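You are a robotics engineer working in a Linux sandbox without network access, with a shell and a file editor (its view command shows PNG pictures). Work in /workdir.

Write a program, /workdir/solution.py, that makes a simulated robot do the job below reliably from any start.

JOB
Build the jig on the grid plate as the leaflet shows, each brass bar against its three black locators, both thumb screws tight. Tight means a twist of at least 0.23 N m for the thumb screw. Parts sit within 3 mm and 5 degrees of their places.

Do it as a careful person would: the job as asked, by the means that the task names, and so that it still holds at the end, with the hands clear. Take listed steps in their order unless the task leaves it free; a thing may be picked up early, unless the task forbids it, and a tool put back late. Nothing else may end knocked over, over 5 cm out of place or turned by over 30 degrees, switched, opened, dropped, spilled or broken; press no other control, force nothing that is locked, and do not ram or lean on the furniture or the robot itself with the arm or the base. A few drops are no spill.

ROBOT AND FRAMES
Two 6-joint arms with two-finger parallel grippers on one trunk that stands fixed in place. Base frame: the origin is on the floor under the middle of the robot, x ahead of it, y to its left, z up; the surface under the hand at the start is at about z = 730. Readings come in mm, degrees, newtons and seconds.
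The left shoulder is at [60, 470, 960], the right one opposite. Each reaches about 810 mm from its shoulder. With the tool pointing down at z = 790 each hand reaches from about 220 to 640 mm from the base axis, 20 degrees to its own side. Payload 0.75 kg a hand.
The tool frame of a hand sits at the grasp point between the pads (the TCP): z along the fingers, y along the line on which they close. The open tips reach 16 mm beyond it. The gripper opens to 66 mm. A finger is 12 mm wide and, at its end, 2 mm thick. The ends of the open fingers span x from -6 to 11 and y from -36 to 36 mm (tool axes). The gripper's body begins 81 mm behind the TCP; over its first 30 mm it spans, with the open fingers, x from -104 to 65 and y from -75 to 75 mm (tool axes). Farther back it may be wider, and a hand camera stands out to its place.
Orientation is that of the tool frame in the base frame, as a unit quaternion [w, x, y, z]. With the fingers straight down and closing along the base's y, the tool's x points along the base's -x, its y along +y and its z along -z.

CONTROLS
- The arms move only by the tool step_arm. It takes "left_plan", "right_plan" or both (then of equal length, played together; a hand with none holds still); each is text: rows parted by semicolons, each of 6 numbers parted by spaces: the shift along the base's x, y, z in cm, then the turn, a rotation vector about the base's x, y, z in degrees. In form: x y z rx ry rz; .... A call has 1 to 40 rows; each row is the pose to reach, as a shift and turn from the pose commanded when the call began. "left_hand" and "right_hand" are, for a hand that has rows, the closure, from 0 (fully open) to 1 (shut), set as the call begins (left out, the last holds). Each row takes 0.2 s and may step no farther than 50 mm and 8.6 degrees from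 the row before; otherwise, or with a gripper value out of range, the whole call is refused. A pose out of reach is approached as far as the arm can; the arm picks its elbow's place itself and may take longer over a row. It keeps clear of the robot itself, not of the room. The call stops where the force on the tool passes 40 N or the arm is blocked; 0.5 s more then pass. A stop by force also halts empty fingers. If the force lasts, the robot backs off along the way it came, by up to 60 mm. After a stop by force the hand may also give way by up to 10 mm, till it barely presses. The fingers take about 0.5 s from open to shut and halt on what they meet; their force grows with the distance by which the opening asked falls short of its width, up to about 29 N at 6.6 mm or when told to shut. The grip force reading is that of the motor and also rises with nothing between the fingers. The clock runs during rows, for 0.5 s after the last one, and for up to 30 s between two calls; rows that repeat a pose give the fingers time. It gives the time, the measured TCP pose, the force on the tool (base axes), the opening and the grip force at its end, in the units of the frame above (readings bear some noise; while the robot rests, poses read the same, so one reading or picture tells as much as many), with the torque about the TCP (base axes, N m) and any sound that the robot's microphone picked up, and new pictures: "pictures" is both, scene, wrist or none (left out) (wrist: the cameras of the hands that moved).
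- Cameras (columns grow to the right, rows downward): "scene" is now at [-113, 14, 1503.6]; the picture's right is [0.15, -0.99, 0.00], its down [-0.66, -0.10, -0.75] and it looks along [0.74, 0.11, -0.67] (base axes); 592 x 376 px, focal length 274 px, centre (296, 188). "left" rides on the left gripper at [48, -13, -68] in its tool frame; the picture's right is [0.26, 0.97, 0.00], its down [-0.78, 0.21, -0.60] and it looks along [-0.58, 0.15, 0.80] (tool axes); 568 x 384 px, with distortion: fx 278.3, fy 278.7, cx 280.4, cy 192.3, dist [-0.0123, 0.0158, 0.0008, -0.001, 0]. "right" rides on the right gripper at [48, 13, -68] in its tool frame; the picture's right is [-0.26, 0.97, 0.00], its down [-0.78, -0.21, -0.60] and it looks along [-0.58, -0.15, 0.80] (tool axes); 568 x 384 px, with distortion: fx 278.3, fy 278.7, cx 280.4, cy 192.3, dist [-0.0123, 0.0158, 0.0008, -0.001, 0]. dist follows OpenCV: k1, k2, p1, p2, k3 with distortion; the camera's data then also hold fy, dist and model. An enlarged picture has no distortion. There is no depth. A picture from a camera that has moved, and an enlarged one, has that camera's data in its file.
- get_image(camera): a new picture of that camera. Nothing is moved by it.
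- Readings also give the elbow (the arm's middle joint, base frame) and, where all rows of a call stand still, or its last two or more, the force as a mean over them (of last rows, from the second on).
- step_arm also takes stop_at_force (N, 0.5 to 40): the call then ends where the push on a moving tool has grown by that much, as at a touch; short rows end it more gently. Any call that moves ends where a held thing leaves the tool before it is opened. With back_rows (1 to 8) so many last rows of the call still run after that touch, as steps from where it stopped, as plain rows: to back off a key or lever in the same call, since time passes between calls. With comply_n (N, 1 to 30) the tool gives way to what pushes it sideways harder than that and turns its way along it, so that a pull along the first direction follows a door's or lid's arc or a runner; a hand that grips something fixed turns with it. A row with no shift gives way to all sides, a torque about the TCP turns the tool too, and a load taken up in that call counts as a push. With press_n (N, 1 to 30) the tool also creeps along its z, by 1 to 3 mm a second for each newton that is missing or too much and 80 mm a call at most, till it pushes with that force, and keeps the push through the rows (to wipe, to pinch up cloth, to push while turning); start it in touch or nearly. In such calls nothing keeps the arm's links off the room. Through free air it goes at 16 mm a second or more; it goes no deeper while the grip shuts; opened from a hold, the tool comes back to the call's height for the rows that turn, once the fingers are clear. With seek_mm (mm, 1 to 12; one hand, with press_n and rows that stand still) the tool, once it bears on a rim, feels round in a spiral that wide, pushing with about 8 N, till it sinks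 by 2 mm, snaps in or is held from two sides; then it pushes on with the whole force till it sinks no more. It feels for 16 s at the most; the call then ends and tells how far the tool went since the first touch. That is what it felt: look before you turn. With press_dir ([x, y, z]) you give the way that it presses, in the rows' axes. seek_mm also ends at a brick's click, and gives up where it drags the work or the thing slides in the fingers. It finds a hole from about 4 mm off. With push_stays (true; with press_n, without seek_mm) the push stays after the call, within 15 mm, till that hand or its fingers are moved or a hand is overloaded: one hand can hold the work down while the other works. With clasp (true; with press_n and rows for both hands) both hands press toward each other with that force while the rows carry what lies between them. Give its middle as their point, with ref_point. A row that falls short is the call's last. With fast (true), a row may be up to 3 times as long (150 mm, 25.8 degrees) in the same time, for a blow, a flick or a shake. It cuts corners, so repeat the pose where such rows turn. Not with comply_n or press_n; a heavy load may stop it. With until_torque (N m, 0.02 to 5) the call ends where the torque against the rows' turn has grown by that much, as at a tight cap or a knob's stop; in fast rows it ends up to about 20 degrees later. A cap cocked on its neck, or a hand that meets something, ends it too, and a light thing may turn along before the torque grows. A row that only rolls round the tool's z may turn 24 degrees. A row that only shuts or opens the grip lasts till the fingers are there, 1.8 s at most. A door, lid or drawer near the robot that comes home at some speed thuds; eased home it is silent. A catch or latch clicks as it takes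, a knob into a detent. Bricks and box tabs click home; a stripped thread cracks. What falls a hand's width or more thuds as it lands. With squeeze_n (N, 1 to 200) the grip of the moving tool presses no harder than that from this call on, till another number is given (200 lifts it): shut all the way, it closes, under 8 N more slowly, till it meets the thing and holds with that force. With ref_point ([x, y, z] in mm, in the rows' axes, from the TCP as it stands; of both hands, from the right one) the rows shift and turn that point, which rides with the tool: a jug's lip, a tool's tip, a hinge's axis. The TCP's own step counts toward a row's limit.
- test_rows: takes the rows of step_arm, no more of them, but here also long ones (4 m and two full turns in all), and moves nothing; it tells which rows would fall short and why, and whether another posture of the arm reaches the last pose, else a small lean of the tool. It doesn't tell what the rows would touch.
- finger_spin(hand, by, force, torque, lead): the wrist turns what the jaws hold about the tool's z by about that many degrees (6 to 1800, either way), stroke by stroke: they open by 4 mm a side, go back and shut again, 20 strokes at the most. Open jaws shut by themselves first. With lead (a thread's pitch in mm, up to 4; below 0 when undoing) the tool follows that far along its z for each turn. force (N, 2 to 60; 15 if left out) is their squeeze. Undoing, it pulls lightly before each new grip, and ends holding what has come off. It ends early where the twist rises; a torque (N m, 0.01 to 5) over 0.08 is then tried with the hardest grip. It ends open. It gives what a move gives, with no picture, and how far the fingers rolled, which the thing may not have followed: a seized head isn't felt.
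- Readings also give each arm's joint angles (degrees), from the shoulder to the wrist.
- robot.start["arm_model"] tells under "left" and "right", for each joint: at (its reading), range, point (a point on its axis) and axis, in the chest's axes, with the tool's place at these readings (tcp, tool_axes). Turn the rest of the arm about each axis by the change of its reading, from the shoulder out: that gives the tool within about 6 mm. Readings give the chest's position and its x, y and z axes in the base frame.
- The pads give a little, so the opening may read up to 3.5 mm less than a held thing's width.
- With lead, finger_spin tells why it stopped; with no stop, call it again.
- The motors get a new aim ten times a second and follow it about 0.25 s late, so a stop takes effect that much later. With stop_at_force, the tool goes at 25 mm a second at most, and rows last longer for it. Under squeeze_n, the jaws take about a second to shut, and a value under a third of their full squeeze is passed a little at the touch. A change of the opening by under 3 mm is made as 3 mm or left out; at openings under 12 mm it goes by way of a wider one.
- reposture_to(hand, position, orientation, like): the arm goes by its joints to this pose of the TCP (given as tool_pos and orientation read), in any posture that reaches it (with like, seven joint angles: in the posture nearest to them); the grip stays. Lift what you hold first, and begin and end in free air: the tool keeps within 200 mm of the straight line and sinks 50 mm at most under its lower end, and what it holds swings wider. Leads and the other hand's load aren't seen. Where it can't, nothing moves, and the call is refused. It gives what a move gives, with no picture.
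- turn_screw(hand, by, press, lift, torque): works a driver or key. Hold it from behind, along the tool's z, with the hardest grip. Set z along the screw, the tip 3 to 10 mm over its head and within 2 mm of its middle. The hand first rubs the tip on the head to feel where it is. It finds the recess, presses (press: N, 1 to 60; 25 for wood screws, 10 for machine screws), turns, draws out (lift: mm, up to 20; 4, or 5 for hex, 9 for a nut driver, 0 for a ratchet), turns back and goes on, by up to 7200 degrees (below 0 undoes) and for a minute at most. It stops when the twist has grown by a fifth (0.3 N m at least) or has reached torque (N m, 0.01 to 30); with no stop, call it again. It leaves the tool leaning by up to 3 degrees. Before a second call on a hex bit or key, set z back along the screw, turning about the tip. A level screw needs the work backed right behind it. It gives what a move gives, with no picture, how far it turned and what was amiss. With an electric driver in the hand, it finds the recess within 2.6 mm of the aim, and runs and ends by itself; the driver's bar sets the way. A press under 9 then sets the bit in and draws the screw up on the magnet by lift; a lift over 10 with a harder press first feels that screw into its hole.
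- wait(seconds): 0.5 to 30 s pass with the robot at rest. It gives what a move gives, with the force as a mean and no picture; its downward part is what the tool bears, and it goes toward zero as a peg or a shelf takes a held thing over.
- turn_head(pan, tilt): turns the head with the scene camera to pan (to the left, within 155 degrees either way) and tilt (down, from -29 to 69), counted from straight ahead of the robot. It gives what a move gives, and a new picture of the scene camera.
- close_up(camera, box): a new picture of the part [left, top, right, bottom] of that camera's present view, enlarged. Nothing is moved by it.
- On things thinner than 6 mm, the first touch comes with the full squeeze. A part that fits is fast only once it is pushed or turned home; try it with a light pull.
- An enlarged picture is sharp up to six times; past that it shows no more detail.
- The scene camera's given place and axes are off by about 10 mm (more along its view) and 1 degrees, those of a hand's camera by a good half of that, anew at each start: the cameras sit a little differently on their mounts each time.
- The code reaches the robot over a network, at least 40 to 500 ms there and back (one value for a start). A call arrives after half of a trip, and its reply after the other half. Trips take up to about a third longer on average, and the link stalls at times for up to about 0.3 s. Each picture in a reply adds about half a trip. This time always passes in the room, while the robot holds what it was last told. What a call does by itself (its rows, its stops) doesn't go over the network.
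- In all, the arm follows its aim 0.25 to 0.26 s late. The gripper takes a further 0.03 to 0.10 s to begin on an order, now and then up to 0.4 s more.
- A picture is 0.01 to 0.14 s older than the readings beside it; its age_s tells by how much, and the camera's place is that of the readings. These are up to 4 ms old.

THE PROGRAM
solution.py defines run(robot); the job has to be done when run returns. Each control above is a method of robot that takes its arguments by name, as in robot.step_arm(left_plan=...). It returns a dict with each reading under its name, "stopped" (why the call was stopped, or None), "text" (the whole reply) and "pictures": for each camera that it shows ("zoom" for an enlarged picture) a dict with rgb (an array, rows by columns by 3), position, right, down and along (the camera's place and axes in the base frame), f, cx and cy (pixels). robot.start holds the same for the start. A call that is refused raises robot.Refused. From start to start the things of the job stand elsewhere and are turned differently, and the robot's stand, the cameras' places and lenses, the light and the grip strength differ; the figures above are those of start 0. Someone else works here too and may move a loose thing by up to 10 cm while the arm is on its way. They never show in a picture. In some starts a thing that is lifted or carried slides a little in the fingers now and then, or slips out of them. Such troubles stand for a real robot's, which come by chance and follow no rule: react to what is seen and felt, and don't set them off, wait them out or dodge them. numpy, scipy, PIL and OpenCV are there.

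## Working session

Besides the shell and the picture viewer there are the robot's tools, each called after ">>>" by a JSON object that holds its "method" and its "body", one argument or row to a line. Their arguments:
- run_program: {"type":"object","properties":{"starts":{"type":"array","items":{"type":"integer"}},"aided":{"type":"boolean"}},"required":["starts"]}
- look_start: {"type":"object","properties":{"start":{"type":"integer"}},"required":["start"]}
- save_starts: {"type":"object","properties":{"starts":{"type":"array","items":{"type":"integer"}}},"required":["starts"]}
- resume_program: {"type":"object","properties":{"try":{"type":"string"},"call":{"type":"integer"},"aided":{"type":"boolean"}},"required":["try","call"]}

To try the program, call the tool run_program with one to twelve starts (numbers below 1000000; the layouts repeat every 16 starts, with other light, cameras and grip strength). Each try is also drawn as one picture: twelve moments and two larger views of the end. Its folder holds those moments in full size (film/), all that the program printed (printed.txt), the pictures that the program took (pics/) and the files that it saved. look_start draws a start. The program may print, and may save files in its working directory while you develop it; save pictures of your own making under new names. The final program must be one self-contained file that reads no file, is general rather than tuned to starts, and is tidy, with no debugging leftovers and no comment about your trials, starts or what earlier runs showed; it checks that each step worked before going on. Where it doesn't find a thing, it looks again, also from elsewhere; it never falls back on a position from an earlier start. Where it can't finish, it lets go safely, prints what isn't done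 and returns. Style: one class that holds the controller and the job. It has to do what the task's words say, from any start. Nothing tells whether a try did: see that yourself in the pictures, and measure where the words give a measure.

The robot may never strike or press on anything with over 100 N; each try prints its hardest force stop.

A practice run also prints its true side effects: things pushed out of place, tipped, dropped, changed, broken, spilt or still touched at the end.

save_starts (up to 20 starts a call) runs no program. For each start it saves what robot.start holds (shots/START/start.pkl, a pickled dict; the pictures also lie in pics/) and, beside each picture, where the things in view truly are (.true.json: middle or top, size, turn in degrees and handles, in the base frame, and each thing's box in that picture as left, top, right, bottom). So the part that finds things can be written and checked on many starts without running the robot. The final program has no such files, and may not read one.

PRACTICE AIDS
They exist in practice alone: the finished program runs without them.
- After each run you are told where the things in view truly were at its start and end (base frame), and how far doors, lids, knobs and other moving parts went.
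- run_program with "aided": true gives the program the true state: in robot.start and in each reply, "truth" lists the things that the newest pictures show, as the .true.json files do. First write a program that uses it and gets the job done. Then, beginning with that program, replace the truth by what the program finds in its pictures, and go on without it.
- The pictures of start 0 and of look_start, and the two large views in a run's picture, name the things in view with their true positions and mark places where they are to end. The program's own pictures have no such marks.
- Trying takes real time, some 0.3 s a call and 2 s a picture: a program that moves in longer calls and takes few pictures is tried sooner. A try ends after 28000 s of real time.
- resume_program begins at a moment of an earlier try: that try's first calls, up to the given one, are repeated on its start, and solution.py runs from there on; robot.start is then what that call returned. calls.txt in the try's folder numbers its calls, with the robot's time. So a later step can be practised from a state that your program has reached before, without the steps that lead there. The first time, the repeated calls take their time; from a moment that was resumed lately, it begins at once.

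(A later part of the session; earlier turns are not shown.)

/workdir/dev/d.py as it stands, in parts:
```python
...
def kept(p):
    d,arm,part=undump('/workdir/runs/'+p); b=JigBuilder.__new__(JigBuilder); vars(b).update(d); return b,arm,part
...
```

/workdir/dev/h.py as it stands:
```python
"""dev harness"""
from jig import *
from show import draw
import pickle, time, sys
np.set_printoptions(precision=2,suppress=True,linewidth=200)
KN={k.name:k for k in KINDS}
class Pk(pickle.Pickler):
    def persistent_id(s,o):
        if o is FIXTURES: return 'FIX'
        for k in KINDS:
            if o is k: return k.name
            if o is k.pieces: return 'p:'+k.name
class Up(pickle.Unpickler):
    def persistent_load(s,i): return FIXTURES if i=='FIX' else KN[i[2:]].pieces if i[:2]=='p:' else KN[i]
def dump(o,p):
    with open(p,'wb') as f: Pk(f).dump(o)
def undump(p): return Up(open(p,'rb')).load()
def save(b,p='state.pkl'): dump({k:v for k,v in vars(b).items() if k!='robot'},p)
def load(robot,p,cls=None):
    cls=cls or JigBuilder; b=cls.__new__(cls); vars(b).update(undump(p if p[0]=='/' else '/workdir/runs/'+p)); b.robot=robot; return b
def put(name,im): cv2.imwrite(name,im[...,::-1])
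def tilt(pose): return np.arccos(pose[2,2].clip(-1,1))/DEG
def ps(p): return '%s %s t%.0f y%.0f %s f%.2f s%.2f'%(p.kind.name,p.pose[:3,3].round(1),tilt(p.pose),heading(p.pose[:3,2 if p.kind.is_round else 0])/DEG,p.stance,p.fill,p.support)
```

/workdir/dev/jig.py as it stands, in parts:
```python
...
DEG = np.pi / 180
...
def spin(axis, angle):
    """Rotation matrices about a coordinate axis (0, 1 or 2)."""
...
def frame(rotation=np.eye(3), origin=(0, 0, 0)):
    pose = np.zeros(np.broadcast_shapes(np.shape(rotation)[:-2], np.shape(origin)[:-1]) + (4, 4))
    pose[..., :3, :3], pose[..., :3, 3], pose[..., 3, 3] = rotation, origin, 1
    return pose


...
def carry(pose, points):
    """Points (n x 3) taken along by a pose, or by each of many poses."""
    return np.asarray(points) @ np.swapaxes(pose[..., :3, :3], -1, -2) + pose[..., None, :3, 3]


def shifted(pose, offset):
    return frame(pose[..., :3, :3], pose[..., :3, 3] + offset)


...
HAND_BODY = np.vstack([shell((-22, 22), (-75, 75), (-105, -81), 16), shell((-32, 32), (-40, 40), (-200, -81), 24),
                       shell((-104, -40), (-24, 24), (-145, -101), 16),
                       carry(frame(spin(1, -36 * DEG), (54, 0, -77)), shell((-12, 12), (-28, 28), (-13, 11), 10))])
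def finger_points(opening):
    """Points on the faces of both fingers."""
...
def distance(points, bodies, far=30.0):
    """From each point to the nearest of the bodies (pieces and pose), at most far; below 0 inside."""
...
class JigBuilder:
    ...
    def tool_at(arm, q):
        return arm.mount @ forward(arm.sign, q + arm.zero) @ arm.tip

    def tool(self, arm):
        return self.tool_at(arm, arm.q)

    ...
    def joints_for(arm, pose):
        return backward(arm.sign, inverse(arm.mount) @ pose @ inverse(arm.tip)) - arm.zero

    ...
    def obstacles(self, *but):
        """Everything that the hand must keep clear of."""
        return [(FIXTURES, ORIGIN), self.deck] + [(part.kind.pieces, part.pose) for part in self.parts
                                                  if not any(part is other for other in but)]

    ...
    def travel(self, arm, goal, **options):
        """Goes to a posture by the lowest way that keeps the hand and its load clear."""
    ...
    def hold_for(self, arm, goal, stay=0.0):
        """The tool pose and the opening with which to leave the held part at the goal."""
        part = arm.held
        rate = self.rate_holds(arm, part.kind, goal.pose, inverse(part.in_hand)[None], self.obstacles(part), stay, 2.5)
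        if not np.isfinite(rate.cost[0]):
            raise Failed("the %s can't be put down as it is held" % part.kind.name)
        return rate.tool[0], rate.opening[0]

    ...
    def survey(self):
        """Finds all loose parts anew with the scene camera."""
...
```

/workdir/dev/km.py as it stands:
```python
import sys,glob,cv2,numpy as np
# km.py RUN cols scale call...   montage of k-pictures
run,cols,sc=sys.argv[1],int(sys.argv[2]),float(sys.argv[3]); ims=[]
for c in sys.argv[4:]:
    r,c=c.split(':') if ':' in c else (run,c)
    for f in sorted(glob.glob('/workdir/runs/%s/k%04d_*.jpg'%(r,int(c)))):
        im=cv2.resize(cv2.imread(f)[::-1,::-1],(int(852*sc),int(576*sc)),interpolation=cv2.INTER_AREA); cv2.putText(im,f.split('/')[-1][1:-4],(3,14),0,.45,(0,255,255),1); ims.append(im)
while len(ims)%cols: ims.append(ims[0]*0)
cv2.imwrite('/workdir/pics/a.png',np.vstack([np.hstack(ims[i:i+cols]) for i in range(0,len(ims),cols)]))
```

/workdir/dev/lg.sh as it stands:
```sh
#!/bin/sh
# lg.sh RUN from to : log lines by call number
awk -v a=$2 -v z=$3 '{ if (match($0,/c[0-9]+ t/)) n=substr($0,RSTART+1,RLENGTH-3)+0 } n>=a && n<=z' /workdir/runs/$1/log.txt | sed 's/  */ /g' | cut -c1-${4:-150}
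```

```bash
cd /workdir; sh dev/lg.sh 026_start3 225 375 | grep -v "glide miss"
```

```text
 c229 t557 look locator [-176.1 -279.1 -18.6] t89 y120 askew f0.88 s0.78 d (2.0 1.7 0.1) 0.6s
 plan right c0.0 tilt39 az-60 op46 direct 0.9s
 c230 t565 look locator [-176.3 -280.2 -18.6] t88 y120 askew f0.79 s0.65 d (-0.2 -1.1 0.0) 0.6s
 plan right c0.5 tilt38 az-63 op46 direct 0.9s
 c234 t575 hand s0.83 w26.9 (-0.2 0.1 -0.8) 0.4deg
 c235 t580 hand s0.80 w26.9 (-0.2 3.3 0.2) 0.5deg
 c245 t596 look locator [-29.6 -29.2 0.1] t0 y100 seated f0.86 s0.88 d (0.3 0.4 -0.3) 0.6s
c245 t596 FILL red pin (60.0 0.0 0.0)
 plan right c0.2 tilt45 az87 op36 direct 1.1s
 c246 t601 look red pin [-165.1 -174.1 -22.5] t91 y110 askew f-0.24 s0.13 d (-15.7 5.5 -2.5) 0.3s
c246 t601 FAILED the red pin is not where it was
c255 t609 survey 4.3s 20
 brass bar [ 105.5 -210.2 -20.1] t0 y-0 level f0.80 s0.86
 brass bar [105.4 210.2 -20.1] t0 y0 level f0.81 s0.82
 strap [ 158.9 -284.5 -20.2] t0 y66 level f0.84 s0.86
 strap [114.5 320.7 -20.1] t0 y51 level f0.82 s0.86
 heel post [-131.1 -365.5 -20. ] t0 y174 level f0.75 s0.80
 heel post [-119.2 163.9 -20.1] t0 y140 level f0.72 s0.81
 red pin [-168.8 -172.3 -23.2] t89 y161 askew f0.77 s0.77
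 datum ball [-156.6 251. -20. ] t0 y-169 level f0.64 s0.68
 thumb screw [ -31.9 -389.7 -6.6] t78 y-97 askew f0.71 s0.62
 thumb screw [-123.3 354.8 -16.7] t91 y147 askew f0.64 s0.35
c255 t609 FILL red pin (60.0 0.0 0.0)
 plan right c10.2 tilt5 az-121 op36 via (-185.0 -275.0 -23.0)askew 7.7s
 c256 t627 look red pin [-166.9 -171.7 -23.4] t90 y161 askew f0.73 s0.67 d (1.9 0.6 -0.2) 0.6s
 plan right c10.2 tilt0 az74 op36 via (-185.0 -275.0 -23.0)askew 8.4s
 c261 t646 hand s0.63 w16.8 (1.0 0.6 0.4) 4.4deg
 c262 t650 hand s0.84 w16.8 (-0.1 -0.0 -0.1) 0.0deg
 c267 t658 look red pin [-177.6 -274.7 -23.6] t90 y89 askew f0.80 s0.75 d (7.5 0.2 -0.0) 0.6s
 plan right c9.5 tilt1 az-71 op36 via (-185.0 -275.0 -23.0)askew 8.1s
 c268 t674 look red pin [-179. -273.9 -23.7] t89 y89 askew f0.83 s0.82 d (-1.4 0.8 -0.1) 0.6s
 plan right c10.1 tilt2 az25 op36 via (-185.0 -275.0 -23.0)askew 8.6s
 c272 t691 hand s0.69 w16.8 (1.0 0.9 -1.2) 0.8deg
 c273 t693 hand s0.70 w16.8 (0.0 0.0 -0.0) 0.0deg
 c281 t706 look red pin [-184.7 -276.2 -24. ] t89 y90 askew f0.86 s0.73 d (0.5 -0.5 -0.3) 0.7s
 plan right c10.3 tilt3 az15 op36 via (-185.0 -275.0 -23.0)askew 9.3s
 c282 t723 look red pin [-184. -277.2 -23.8] t89 y90 askew f0.81 s0.81 d (0.7 -1.0 0.2) 0.7s
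 plan right c10.8 tilt2 az163 op36 via (-185.0 -275.0 -23.0)askew 8.6s
 c286 t740 hand s0.94 w16.8 (0.0 -0.1 -0.2) 1.1deg
 c287 t742 hand s0.95 w16.8 (-0.0 0.0 -0.0) 0.0deg
 c295 t755 look red pin [-188.1 -273. -23.8] t89 y89 askew f0.80 s0.80 d (-2.8 0.8 -0.2) 0.6s
 plan right c10.8 tilt5 az12 op30 via (-185.0 -275.0 -23.0)askew 8.0s
 c296 t765 look red pin [-188.3 -273.3 -23.7] t89 y89 askew f0.80 s0.80 d (-0.2 -0.3 0.0) 0.7s
 plan right c10.4 tilt3 az25 op36 via (-185.0 -275.0 -23.0)askew 8.4s
 c300 t782 hand s0.94 w16.8 (0.9 -0.1 0.1) 1.5deg
 c301 t784 hand s0.94 w16.8 (0.0 -0.0 0.0) 0.1deg
 c309 t797 look red pin [-187.1 -273.2 -23.7] t89 y90 askew f0.80 s0.80 d (-2.4 0.6 0.1) 0.6s
 plan right c10.3 tilt4 az17 op36 via (-185.0 -275.0 -23.0)askew 8.5s
 c310 t808 look red pin [-187.3 -273.5 -24. ] t89 y90 askew f0.82 s0.83 d (-0.2 -0.2 -0.4) 0.7s
 plan right c10.4 tilt1 az130 op36 via (-185.0 -275.0 -23.0)askew 7.6s
 c314 t824 hand s0.95 w16.8 (0.4 -0.3 0.2) 1.4deg
 c315 t826 hand s0.95 w16.8 (0.0 0.0 0.1) 0.0deg
 c320 t835 look red pin [-177.8 -273.6 -23.8] t89 y90 askew f0.80 s0.77 d (6.8 0.3 -0.0) 0.5s
 plan right c12.8 tilt5 az6 op25 via (-185.0 -275.0 -23.0)askew 7.3s
 c321 t845 look red pin [-177.8 -273.3 -23.4] t90 y90 askew f0.80 s0.82 d (0.0 0.3 0.4) 0.6s
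 plan right c10.5 tilt2 az12 op36 via (-185.0 -275.0 -23.0)askew 7.4s
 c326 t862 hand s0.95 w16.8 (1.5 -0.8 -0.2) 1.0deg
 c327 t864 hand s0.94 w16.8 (-0.0 -0.0 -0.0) 0.0deg
 c335 t877 look red pin [-184.4 -274.6 -23.9] t89 y90 askew f0.80 s0.80 d (0.8 0.4 -0.2) 0.6s
c335 t877 FAILED the red pin can't be turned the right way
c344 t885 survey 3.9s 20
 brass bar [ 105.4 -210.2 -20.1] t0 y-0 level f0.80 s0.87
 brass bar [105.4 210.2 -20.1] t0 y0 level f0.81 s0.84
 strap [ 158.9 -284.5 -20.2] t0 y66 level f0.84 s0.86
 strap [114.5 320.6 -20.1] t0 y51 level f0.83 s0.87
 heel post [-131.2 -365.5 -20. ] t0 y145 level f0.74 s0.81
 heel post [-119.2 164. -20.1] t0 y145 level f0.73 s0.81
 red pin [-185.8 -274.4 -23.2] t90 y89 askew f0.74 s0.66
 datum ball [-156.6 251. -20. ] t0 y-177 level f0.64 s0.68
 thumb screw [ -31.9 -389.7 -6.6] t78 y-97 askew f0.70 s0.62
 thumb screw [-123.3 354.8 -16.7] t91 y147 askew f0.64 s0.35
c344 t885 FILL datum ball (-60.0 0.0 0.0)
 plan left c0.9 tilt35 az-0 op38 direct 1.0s
 c345 t896 look datum ball [-155.2 252. -19.7] t0 y-160 level f0.47 s0.75 d (1.4 1.0 0.3) 0.6s
 plan left c1.3 tilt35 az3 op38 direct 1.1s
 c352 t910 hand s0.51 w18.7 (0.3 -0.8 0.8) 0.9deg
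 c353 t913 hand s0.53 w18.7 (0.1 -0.2 0.6) 0.2deg
 c363 t930 look datum ball [-59.6 0.2 -0. ] t0 y-73 seated f0.39 s0.74 d (-0.4 -0.3 -0.2) 0.5s
c363 t930 FILL heel post (0.0 120.0 0.0)
 plan left c0.0 tilt15 az-33 op38 direct 1.2s
 c364 t934 look heel post [-118.8 164.2 -19.9] t0 y-73 level f0.79 s0.81 d (0.4 0.2 0.2) 0.5s
 plan left c0.5 tilt15 az-28 op38 direct 1.2s
 c372 t949 hand s0.79 w18.9 (-0.2 0.1 0.1) 0.4deg
 c373 t952 hand s0.77 w18.9 (-0.2 0.1 0.0) 0.2deg
```

```bash
cd /workdir; sh dev/lg.sh 026_start3 375 545 | grep -v "glide miss" | cut -c1-120; echo; sh dev/lg.sh 026_start5 285 345 | grep -v "glide miss" | cut -c1-120
```

```text
 c382 t966 look heel post [ -0.1 120.4 -0.3] t0 y-40 seated f0.71 s0.89 d (0.1 -0.1 -0.1) 0.5s
c382 t966 FILL heel post (0.0 -120.0 0.0)
 plan right c0.0 tilt5 az145 op38 direct 1.3s
 c384 t978 look heel post [-131.5 -364.5 -20.3] t0 y-142 level f0.81 s0.86 d (-0.3 1.0 -0.3) 0.5s
 plan right c0.3 tilt5 az143 op38 direct 1.3s
 c389 t990 hand s0.77 w18.9 (-1.1 -1.0 -0.2) 0.4deg
 c390 t996 hand s0.72 w18.9 (-0.1 -0.0 -1.7) 1.2deg
 c396 t1006 look heel post [ 0.6 -119.5 0.1] t0 y-25 seated f0.70 s0.80 d (0.2 0.1 -0.9) 0.5s
c396 t1006 FILL red pin (60.0 0.0 0.0)
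 plan right c10.6 tilt4 az-179 op36 via (-185.0 -275.0 -23.0)askew 7.9s
 c397 t1019 look red pin [-185.1 -273.8 -23.8] t89 y90 askew f0.83 s0.80 d (0.7 0.7 -0.6) 0.5s
 plan right c10.8 tilt3 az164 op36 via (-185.0 -275.0 -23.0)askew 7.1s
 c404 t1039 hand s0.73 w16.8 (-0.3 0.4 -0.3) 0.3deg
 c405 t1041 hand s0.74 w16.8 (-0.0 -0.1 0.1) 0.1deg
 c410 t1050 look red pin [-186.3 -275.3 -23.5] t90 y90 askew f0.83 s0.73 d (-0.4 -0.6 0.0) 0.5s
 plan right c10.3 tilt3 az7 op36 via (-185.0 -275.0 -23.0)askew 7.0s
 c411 t1064 look red pin [-185.6 -275.8 -23.7] t88 y90 askew f0.81 s0.79 d (0.8 -0.5 -0.2) 0.6s
 plan right c11.5 tilt4 az156 op36 via (-185.0 -275.0 -23.0)askew 7.1s
 c415 t1080 hand s0.98 w16.8 (0.7 0.2 -0.0) 1.5deg
 c416 t1082 hand s0.98 w16.8 (0.0 -0.0 -0.0) 0.0deg
 c422 t1092 look red pin [-182.9 -275.6 -23.8] t88 y90 askew f0.80 s0.77 d (2.1 0.6 -0.1) 0.5s
 plan right c2.5 tilt43 az-91 op36 direct 0.2s
 c423 t1100 look red pin [-183.6 -274.8 -23.1] t90 y90 askew f0.84 s0.59 d (-0.8 0.8 0.7) 0.5s
 plan right c14.4 tilt4 az-5 op36 via (-185.0 -275.0 -23.0)askew 6.8s
 c424 t1110 look red pin [-183.8 -275.2 -23.5] t90 y90 askew f0.85 s0.71 d (-0.2 -0.4 -0.4) 0.5s
 plan right c11.3 tilt4 az175 op36 via (-185.0 -275.0 -23.0)askew 6.8s
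 c428 t1126 hand s0.72 w16.8 (-1.2 0.3 -0.3) 0.4deg
 c429 t1128 hand s0.74 w16.8 (-0.0 -0.0 0.0) 0.1deg
 c433 t1136 look red pin [-186.2 -276. -23.5] t90 y90 askew f0.83 s0.75 d (-0.3 -0.5 0.3) 0.5s
 plan right c3.3 tilt45 az-90 op36 direct 0.2s
 c434 t1140 look red pin [-186.3 -275.1 -23.2] t89 y90 askew f0.82 s0.62 d (-0.1 0.9 0.4) 0.5s
 plan right c3.4 tilt44 az-89 op36 direct 0.3s
 c439 t1150 hand s0.70 w16.8 (0.4 -3.1 -4.6) 0.6deg
 c440 t1155 hand s0.61 w16.8 (-0.3 -0.3 0.1) 1.5deg
 c447 t1166 hand s0.66 w16.8 (-1.4 -1.7 0.9) 3.6deg
 c457 t1184 look red pin [59.5 -0.9 0.4] t3 y59 seated f0.71 s0.79 d (0.2 0.5 0.7) 0.5s
c457 t1184 FILL brass bar (-4.0 60.0 12.0)
 plan left c0.5 tilt35 az0 op50 direct 0.2s
 c459 t1194 look brass bar [106. 210.1 -20.4] t0 y-0 level f0.90 s0.91 d (0.6 -0.1 -0.2) 0.4s
 plan left c1.4 tilt40 az-0 op50 direct 0.2s
 c463 t1203 hand s0.61 w31.5 (-0.0 -1.5 0.4) 0.4deg
 c464 t1206 hand s0.51 w31.5 (0.1 0.1 -0.0) 0.0deg
 c473 t1221 look brass bar [-2.3 60.3 10.7] t0 y0 level f0.77 s0.84 d (-0.7 1.0 -1.0) 0.5s
c473 t1221 FILL brass bar (-4.0 -60.0 12.0)
 plan right c0.3 tilt30 az-0 op50 direct 0.2s
 c475 t1231 look brass bar [ 105.6 -209.6 -20.8] t0 y-0 level f0.88 s0.89 d (0.2 0.6 -0.7) 0.4s
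 plan right c1.1 tilt35 az0 op50 direct 0.2s
 c483 t1245 hand s0.56 w31.5 (0.1 -0.8 -0.4) 0.3deg
 c484 t1248 hand s0.48 w31.5 (0.1 -0.1 -0.0) 0.2deg
 c493 t1264 look brass bar [ -2.1 -59.5 11.1] t0 y0 level f0.90 s0.88 d (-0.2 -0.3 -0.6) 0.6s
c493 t1264 FILL strap (0.0 90.0 28.0)
 plan left c2.0 tilt35 az51 op42 direct 0.2s
 c495 t1274 look strap [115.1 321.6 -20.7] t0 y50 level f0.90 s0.74 d (0.7 1.0 -0.6) 0.4s
 plan left c2.7 tilt35 az50 op42 direct 0.2s
 c501 t1286 hand s0.81 w23.6 (1.3 -1.1 0.3) 0.2deg
 c502 t1292 hand s0.70 w23.6 (-0.1 0.7 0.0) 0.4deg
 c507 t1301 look strap [-0.3 90.1 27.3] t0 y90 level f0.45 s0.67 d (-0.1 -0.5 -0.9) 0.3s
c507 t1301 FILL strap (0.0 -90.0 28.0)
 plan right c1.5 tilt50 az66 op42 direct 0.2s
 c509 t1310 look strap [ 157.9 -282.7 -21. ] t0 y66 level f0.81 s0.77 d (-1.0 1.8 -0.8) 0.4s
 plan right c2.9 tilt50 az66 op42 direct 0.2s
 c515 t1322 hand s0.51 w23.8 (0.4 0.0 0.5) 1.4deg
 c516 t1325 hand s0.46 w23.8 (-0.1 -0.5 -1.6) 2.5deg
 c524 t1338 look strap [ -0.1 -89.3 27.7] t0 y91 level f0.80 s0.79 d (-1.3 0.4 -0.5) 0.4s
c524 t1338 FILL thumb screw (0.0 90.0 40.0)
 plan left c1.4 tilt36 az-42 op48 direct 0.3s
 c526 t1350 look thumb screw [-127. 357.8 -16.7] t91 y148 askew f0.89 s0.52 d (-3.7 3.0 -0.0) 0.5s
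 plan left c4.0 tilt33 az-52 op42 direct 0.3s
 c527 t1352 look thumb screw [-126.8 357. -17. ] t90 y148 askew f0.90 s0.57 d (0.2 -0.9 -0.3) 0.5s
 plan left c5.4 tilt36 az-45 op48 direct 0.3s
 c536 t1368 hand s0.78 w28.9 (-0.4 0.0 0.1) 3.4deg
 c537 t1376 hand s0.71 w28.9 (-0.5 0.0 0.0) 1.0deg
 c537 t1376 look strap [27.7 76. 27. ] t0 y112 level f0.00 s0.00 d (28.0 -14.1 -0.3) 0.1s
c537 t1376 FAILED the strap is not where it was

 c289 t685 look brass bar [ -2.4 -59.7 10.6] t0 y0 level f0.85 s0.80 d (-0.4 -0.4 -0.7) 0.5s
c289 t685 FILL strap (0.0 90.0 28.0)
 plan None 0.1s
 turn left c1.2 tilt50 az-68 by40
 c291 t696 look strap [136.3 318.4 -20.4] t0 y72 level f0.88 s0.86 d (-1.3 -1.2 -0.3) 0.5s
 plan None 0.1s
 turn left c2.1 tilt50 az-68 by40
 c297 t708 look strap [140.2 310.3 -20.8] t0 y111 level f0.81 s0.77 d (3.8 -8.1 -0.4) 0.4s
 plan left c1.6 tilt50 az-70 op42 direct 0.2s
 c298 t710 look strap [140.2 310.2 -21.1] t0 y110 level f0.85 s0.80 d (0.1 -0.1 -0.2) 0.5s
 plan left c2.6 tilt50 az-70 op42 direct 0.3s
 c302 t719 hand s0.61 w23.7 (1.2 0.2 0.3) 0.2deg
 c303 t722 hand s0.64 w23.7 (0.0 0.1 0.0) 0.2deg
 c307 t729 look strap [ 1.3 89.1 27.4] t0 y90 level f0.71 s0.81 d (0.2 -0.6 -0.6) 0.4s
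c307 t729 FILL strap (0.0 -90.0 28.0)
 plan right c1.2 tilt35 az31 op42 direct 0.2s
 c309 t738 look strap [ 163.4 -299.5 -20.2] t0 y31 level f0.93 s0.62 d (0.8 0.8 0.0) 0.4s
 plan right c2.2 tilt40 az31 op42 direct 0.2s
 c314 t748 hand s0.70 w23.7 (0.6 1.0 -0.0) 0.5deg
 c315 t751 hand s0.65 w23.7 (-0.2 -0.3 0.1) 0.3deg
 c319 t759 look strap [ -0.3 -90.2 27.2] t0 y90 level f0.81 s0.77 d (-0.2 -0.2 -0.4) 0.4s
c319 t759 FILL thumb screw (0.0 90.0 40.0)
 plan left c0.9 tilt31 az23 op48 direct 0.4s
 c321 t771 look thumb screw [-152.8 374.1 -16.9] t90 y-160 askew f0.88 s0.52 d (0.7 -0.1 -0.2) 0.6s
 plan left c1.7 tilt30 az22 op48 direct 0.3s
 c325 t780 hand s0.78 w28.8 (0.6 0.0 -1.3) 1.7deg
 c326 t787 hand s0.74 w28.8 (-0.2 0.0 0.1) 1.1deg
 c326 t787 look strap [34. 76.9 27. ] t0 y112 level f0.00 s0.00 d (32.8 -12.2 -0.4) 0.1s
c326 t787 FAILED the strap is not where it was
c340 t808 survey 2.0s 20
 thumb screw [-181.6 -14.8 -18.6] t78 y87 askew f0.76 s0.71
 thumb screw [ 1.2 -370. 26.1] t0 y-2 seated f0.69 s0.82
c340 t808 FILL thumb screw (0.0 90.0 40.0)
 plan left c0.1 tilt43 az-97 op48 direct 0.4s
 c341 t816 look thumb screw [-181.1 -14.6 -19. ] t79 y87 askew f0.73 s0.72 d (0.5 0.2 -0.5) 0.5s
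 plan left c0.7 tilt39 az-95 op48 direct 0.4s
```

```bash
cd /workdir; python3 dev/km.py 026_start3 3 0.55 537 559 026_start5:326 026_start5:430
```

```text
(no output)
```

View /workdir/pics/a.png

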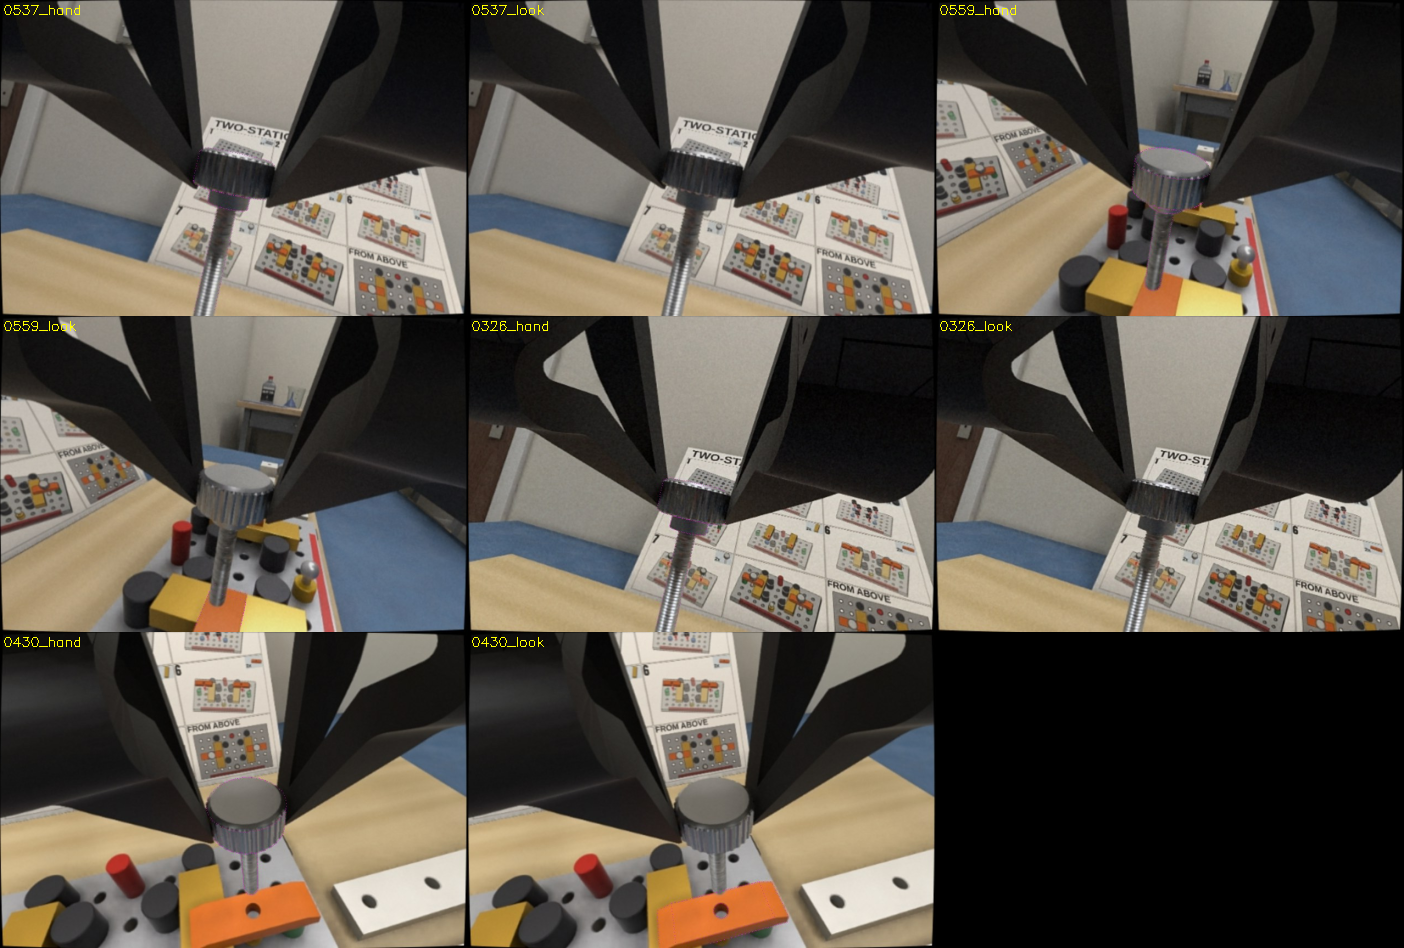

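```bash
cd /workdir; ls runs/026_start10 runs/026_start10/pics | head -60; cat runs/026_start10/log.txt; cat runs/026_start10/calls.txt | head -30; sh dev/lg.sh 026_start0 318 352 | cut -c1-140
```

```text
runs/026_start10:
calls.txt
film
film.png
log.txt
pics
printed.txt
s25.pkl
solution.py

runs/026_start10/pics:
000_left.json
000_left.png
000_right.json
000_right.png
000_scene.json
000_scene.png
004_scene.json
004_scene.png
005_zoom.json
005_zoom.png
006_zoom.json
006_zoom.png
007_zoom.json
007_zoom.png
008_zoom.json
008_zoom.png
009_zoom.json
009_zoom.png
010_zoom.json
010_zoom.png
011_left.json
011_left.png
013_left.json
013_left.png
014_left.json
014_left.png
016_left.json
016_left.png
017_left.json
017_left.png
019_left.json
019_left.png
020_left.json
020_left.png
022_left.json
022_left.png
025_right.json
025_right.png
026_right.json
026_right.png
028_right.json
028_right.png
029_right.json
029_right.png
031_right.json
031_right.png
c17 t39 calibrated left 8 [-0.   0.1 -0.3  0.1 -0.3 -0.2  0.7  0.3 -1.2 -0.1 -0.6  0.  -0.8 -1.9 -0.8 -0.9  0.4  0.2]
c25 t68 END
1 3.5 s step_arm
2 6.4 s step_arm
3 7.8 s turn_head
4 8.2 s close_up
5 8.6 s close_up
6 9.0 s close_up
7 9.4 s close_up
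8 9.8 s close_up
9 10.2 s close_up
10 15.7 s step_arm
11 18.8 s step_arm
12 22.9 s step_arm
13 25.9 s step_arm
14 28.8 s step_arm
15 32.0 s step_arm
16 35.6 s step_arm
17 38.6 s step_arm
18 44.0 s step_arm
19 48.6 s step_arm
20 51.6 s step_arm
21 56.1 s step_arm
22 59.7 s step_arm
23 61.9 s step_arm
24 63.4 s step_arm
25 68.1 s step_arm
 c318 t694 look brass bar [144.1 193. -3.2] t92 y15 askew f0.48 s0.17 d (38.5 -17.3 17.0) 0.3s
c318 t694 FAILED the brass bar is not where it was
c327 t701 survey 6.1s 20
 brass bar [ 105.3 -210.1 -20.1] t0 y0 level f0.87 s0.91
 brass bar [160.5 196.2 -20.1] t0 y1 level f0.87 s0.72
 strap [ 82.5 -334.6 -20.1] t0 y140 level f0.85 s0.87
 strap [120.8 270.3 -20. ] t0 y22 level f0.90 s0.66
 thumb screw [ -57.3 -330.8 6.8] t74 y144 askew f0.66 s0.48
 thumb screw [-132. 308.8 -16.7] t91 y156 askew f0.40 s0.59
c327 t701 FILL brass bar (-4.0 60.0 12.0)
 plan left c9.5 tilt55 az1 op50 via (-185.0 0.0 -32.0)level 3.6s
 c328 t717 look brass bar [159. 195.9 -20.1] t0 y2 level f0.52 s0.49 d (-1.5 -0.3 -0.0) 0.4s
 plan left c11.6 tilt55 az2 op50 via (-185.0 0.0 -32.0)level 3.7s
 c335 t733 hand s0.55 w31.5 (1.9 0.2 0.2) 0.3deg
c336 t734 FAILED the left arm was stopped: stopped in row 4 (left hand): the force on the tool passed its limit at 40 N (the readings are fr
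 c344 t751 glide miss (-0.2 -0.5 1.3) (-0.1 0.1 -0.1) F (-7.2 6.5 4.8) part (-185.2 -0.6 -32.1)
```

```bash
cd /workdir; grep -n "stopped in row 4" -r runs/026_start0/printed.txt | cut -c1-600; cat > /tmp/t30.py <<'E'
import sys; sys.path.insert(0,'/workdir/dev')
from d import *
b,arm,part=kept('026_start0/k0335_hand.pkl')
arm=b.arms[0]; part=arm.held
print('q',arm.q/DEG,'tool',b.tool(arm)[:3,3],'other',b.arms[1].q/DEG)
goal=Record(pose=frame(origin=(-185,0,-32)))
for yaw in range(0,180,30):
    goal=Record(pose=frame(spin(2,yaw*DEG),(-185,0,-32)))
    try: t=b.hold_for(arm,goal)[0]
    except Failed as e: print(yaw,e); continue
    q=b.joints_for(arm,shifted(t,40*Z)); print(yaw,q/DEG)
    def sw(arm,way,pace=1,**k):
        print(' way',np.array(way)/DEG,pace)
        P=np.vstack([np.linspace(a,c,14) for a,c in zip([arm.q]+way,way)]); T=b.tool_at(arm,P)
        pts=np.vstack([HAND_BODY,finger_points(arm.opening),carry(part.in_hand,part.kind.skin)])
        print(distance(carry(T,pts),b.obstacles(part)).min(1)); print(T[:6,:3,3])
    b.swing=sw; b.travel(arm,q)
E
python3 /tmp/t30.py; ls runs/026_start0/pics | awk -F_ '$1>=335 && $1<=352'; python3 dev/km.py 026_start0 2 0.7 328 335
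```

```text
2:the left arm was stopped: stopped in row 4 (left hand): the force on the tool passed its limit at 40 N (the readings are from after the stop); the commanded pose is now the measured one
q [ 31.14  64.14  51.38 -58.87  30.91  78.05] tool [134.39 197.88  25.15] other [-25.69 -27.93 117.73   0.04  90.12 -25.66]
0 [ 73.29  52.09  76.04 -65.88  57.36 116.37]
 way [[ 31.14  48.14  69.38 -58.87  30.91  78.05]
 [ 73.29  36.09  94.04 -65.88  57.36 116.37]
 [ 73.29  52.09  76.04 -65.88  57.36 116.37]] 1
[20.04 23.05 25.83 29.62 30.   30.   30.   30.   30.   30.   30.   30.   30.   30.   30.   30.   30.   30.   28.64 25.49 24.06 24.67 26.42 28.78 30.   30.   30.   30.   30.   30.   30.   30.   30.
 30.   30.   30.   30.   30.   30.   30.   30.   30.  ]
[[134.39 197.88  25.15]
 [132.33 199.14  30.41]
 [130.16 200.46  35.62]
 [127.87 201.86  40.8 ]
 [125.46 203.34  45.94]
 [122.93 204.88  51.03]]
30 the brass bar can't be put down as it is held
60 the brass bar can't be put down as it is held
90 [  42.89   43.14   96.     96.84   36.27 -127.53]
 way [[  31.14   39.14   69.38  -58.87   30.91   78.05]
 [  42.89   18.14  114.     96.84   36.27 -127.53]
 [  42.89   43.14   96.     96.84   36.27 -127.53]] 1
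[20.04 25.35 25.98 26.86 27.99 29.42 30.   30.   30.   30.   30.   30.   30.   30.   30.   30.   30.   30.   30.   29.98 26.77 30.   30.   30.   30.   30.   30.   30.   30.   30.   30.   30.   30.
 30.   30.   30.   30.   30.   30.   30.   30.   30.  ]
[[134.39 197.88  25.15]
 [134.01 198.08  38.84]
 [133.31 198.47  52.45]
 [132.31 199.05  65.97]
 [131.   199.82  79.39]
 [129.39 200.78  92.7 ]]
120 the brass bar can't be put down as it is held
150 [  66.85   41.44   99.74 -103.99   30.89  132.34]
 way [[  31.14   48.14   69.38  -58.87   30.91   78.05]
 [  66.85   25.44  117.74 -103.99   30.89  132.34]
 [  66.85   41.44   99.74 -103.99   30.89  132.34]] 1
[20.04 23.05 25.83 29.62 30.   30.   30.   30.   30.   30.   30.   30.   30.   30.   30.   30.   30.   30.   30.   30.   30.   30.   30.   30.   30.   30.   30.   30.   30.   30.   30.   30.   30.
 30.   30.   30.   30.   30.   30.   30.   30.   30.  ]
[[134.39 197.88  25.15]
 [132.33 199.14  30.41]
 [130.16 200.46  35.62]
 [127.87 201.86  40.8 ]
 [125.46 203.34  45.94]
 [122.93 204.88  51.03]]
342_right.json
342_right.png
343_right.json
343_right.png
350_right.json
350_right.png
```

View /workdir/pics/a.png

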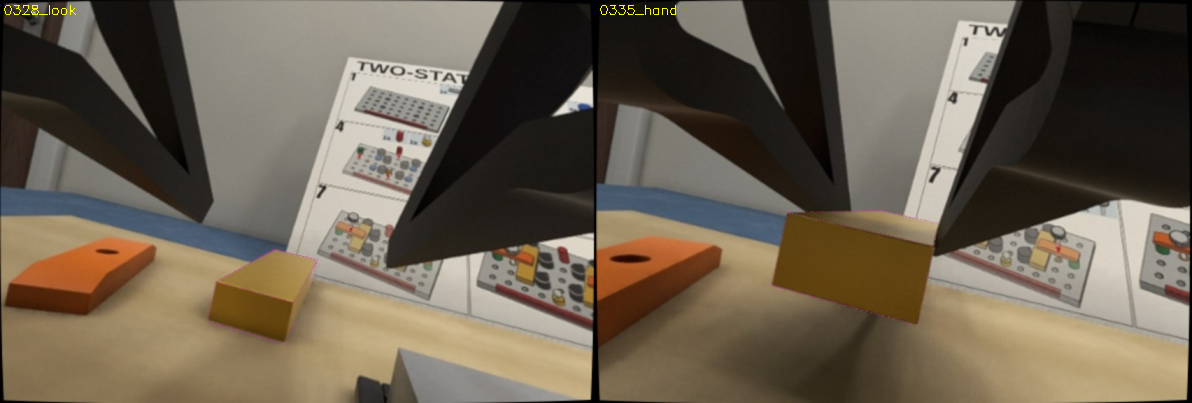

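```bash
cd /workdir; sh dev/lg.sh 026_start0 345 375 | cut -c1-140 | grep -v "strap\|thumb"; ls runs/026_start0/*survey.jpg | head -5; python3 -c "
import cv2,glob
f=sorted(glob.glob('/workdir/runs/026_start0/*survey.jpg'))
print(f); im=cv2.imread(f[2]); print(im.shape); cv2.imwrite('/workdir/pics/a.png',im)"
```

```text
c353 t759 survey 6.0s 20
 brass bar [ 105.3 -210.1 -20.1] t0 y-0 level f0.87 s0.91
 brass bar [-180.8 8.1 -11.3] t104 y91 askew f0.71 s0.62
c353 t759 FILL brass bar (-4.0 -60.0 12.0)
 plan right c0.9 tilt35 az-0 op50 direct 0.2s
 c354 t771 look brass bar [ 106. -210.7 -20.9] t0 y0 level f0.88 s0.92 d (0.6 -0.6 -0.8) 0.5s
 plan right c2.1 tilt40 az0 op50 direct 0.2s
 c361 t783 hand s0.61 w31.5 (-0.2 -0.5 0.5) 0.4deg
 c362 t786 hand s0.48 w31.5 (0.5 -0.0 -0.1) 0.3deg
 c367 t795 glide miss (-2.5 -3.7 0.4) (-1.0 0.4 -0.2) F (-22.7 -21.4 6.1) part (-1.7 -59.1 11.4)
 c369 t798 look brass bar [ -1.9 -60. 10.7] t1 y0 level f0.91 s0.84 d (-0.2 -0.9 -0.7) 0.5s
c369 t798 FILL brass bar (-4.0 60.0 12.0)
 plan None 0.1s
 turn None
c369 t798 FAILED no hand can take the brass bar
runs/026_start0/k0035_survey.jpg
runs/026_start0/k0327_survey.jpg
runs/026_start0/k0353_survey.jpg
runs/026_start0/k0377_survey.jpg
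runs/026_start0/k0383_survey.jpg
['/workdir/runs/026_start0/k0035_survey.jpg', '/workdir/runs/026_start0/k0327_survey.jpg', '/workdir/runs/026_start0/k0353_survey.jpg', '/workdir/runs/026_start0/k0377_survey.jpg', '/workdir/runs/026_start0/k0383_survey.jpg', '/workdir/runs/026_start0/k0389_survey.jpg', '/workdir/runs/026_start0/k0395_survey.jpg', '/workdir/runs/026_start0/k0401_survey.jpg']
(456, 1500, 3)
```

View /workdir/pics/a.png

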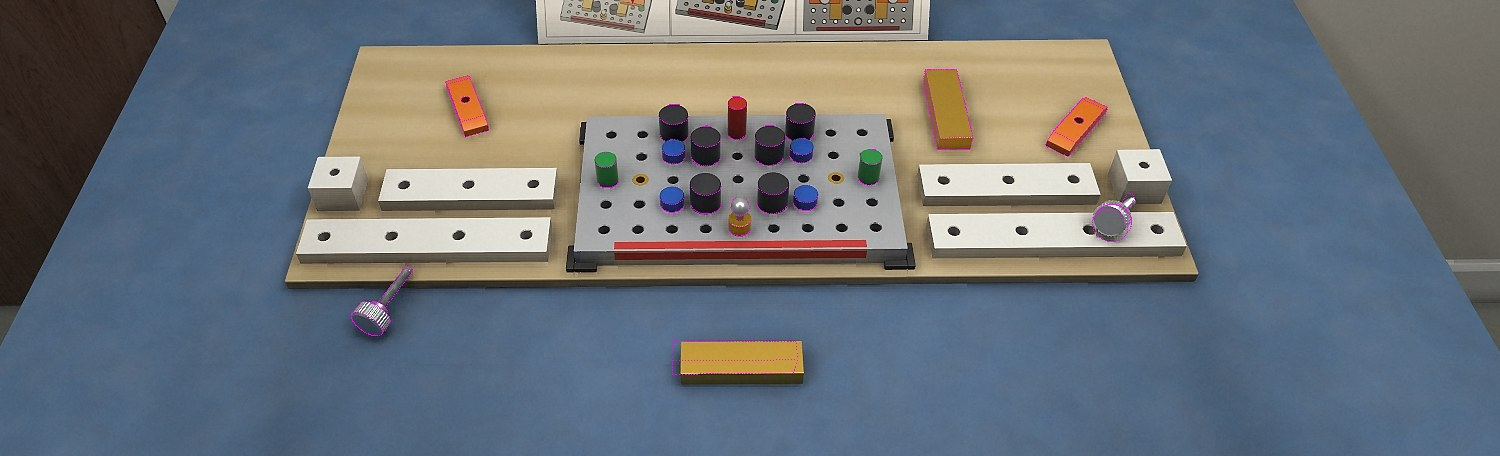

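```bash
cd /workdir; cat dev/sub.py; cat runs/026_start10/pics/025_right.json | head -c 700; echo; python3 - <<'E'
import cv2,numpy as np
ims=[cv2.imread('/workdir/runs/026_start10/pics/%s.png'%n)[::-1,::-1] for n in('025_right','026_right','028_right','011_left','013_left','014_left')]
cv2.imwrite('/workdir/pics/a.png',cv2.resize(np.vstack([np.hstack(ims[:3]),np.hstack(ims[3:])]),None,fx=.75,fy=.75,interpolation=cv2.INTER_AREA))
E
```

```text
def sub(f,a,b,n=1):
    f='/workdir/src/'+[x for x in __import__('os').listdir('/workdir/src') if x.startswith(f)][0]
    s=open(f).read(); assert s.count(a)==n,(f,a,s.count(a)); open(f,'w').write(s.replace(a,b))
{"position": [452.4, -170.4, 965.5], "right": [-0.3886, 0.9156, 0.1036], "down": [0.5221, 0.1261, 0.8435], "along": [0.7592, 0.3819, -0.527], "f": 278.3, "cx": 280.4, "cy": 192.3, "fy": 278.7, "dist": [-0.0123, 0.0158, 0.0008, -0.001, 0], "model": "radial", "age_s": 0.021}
```

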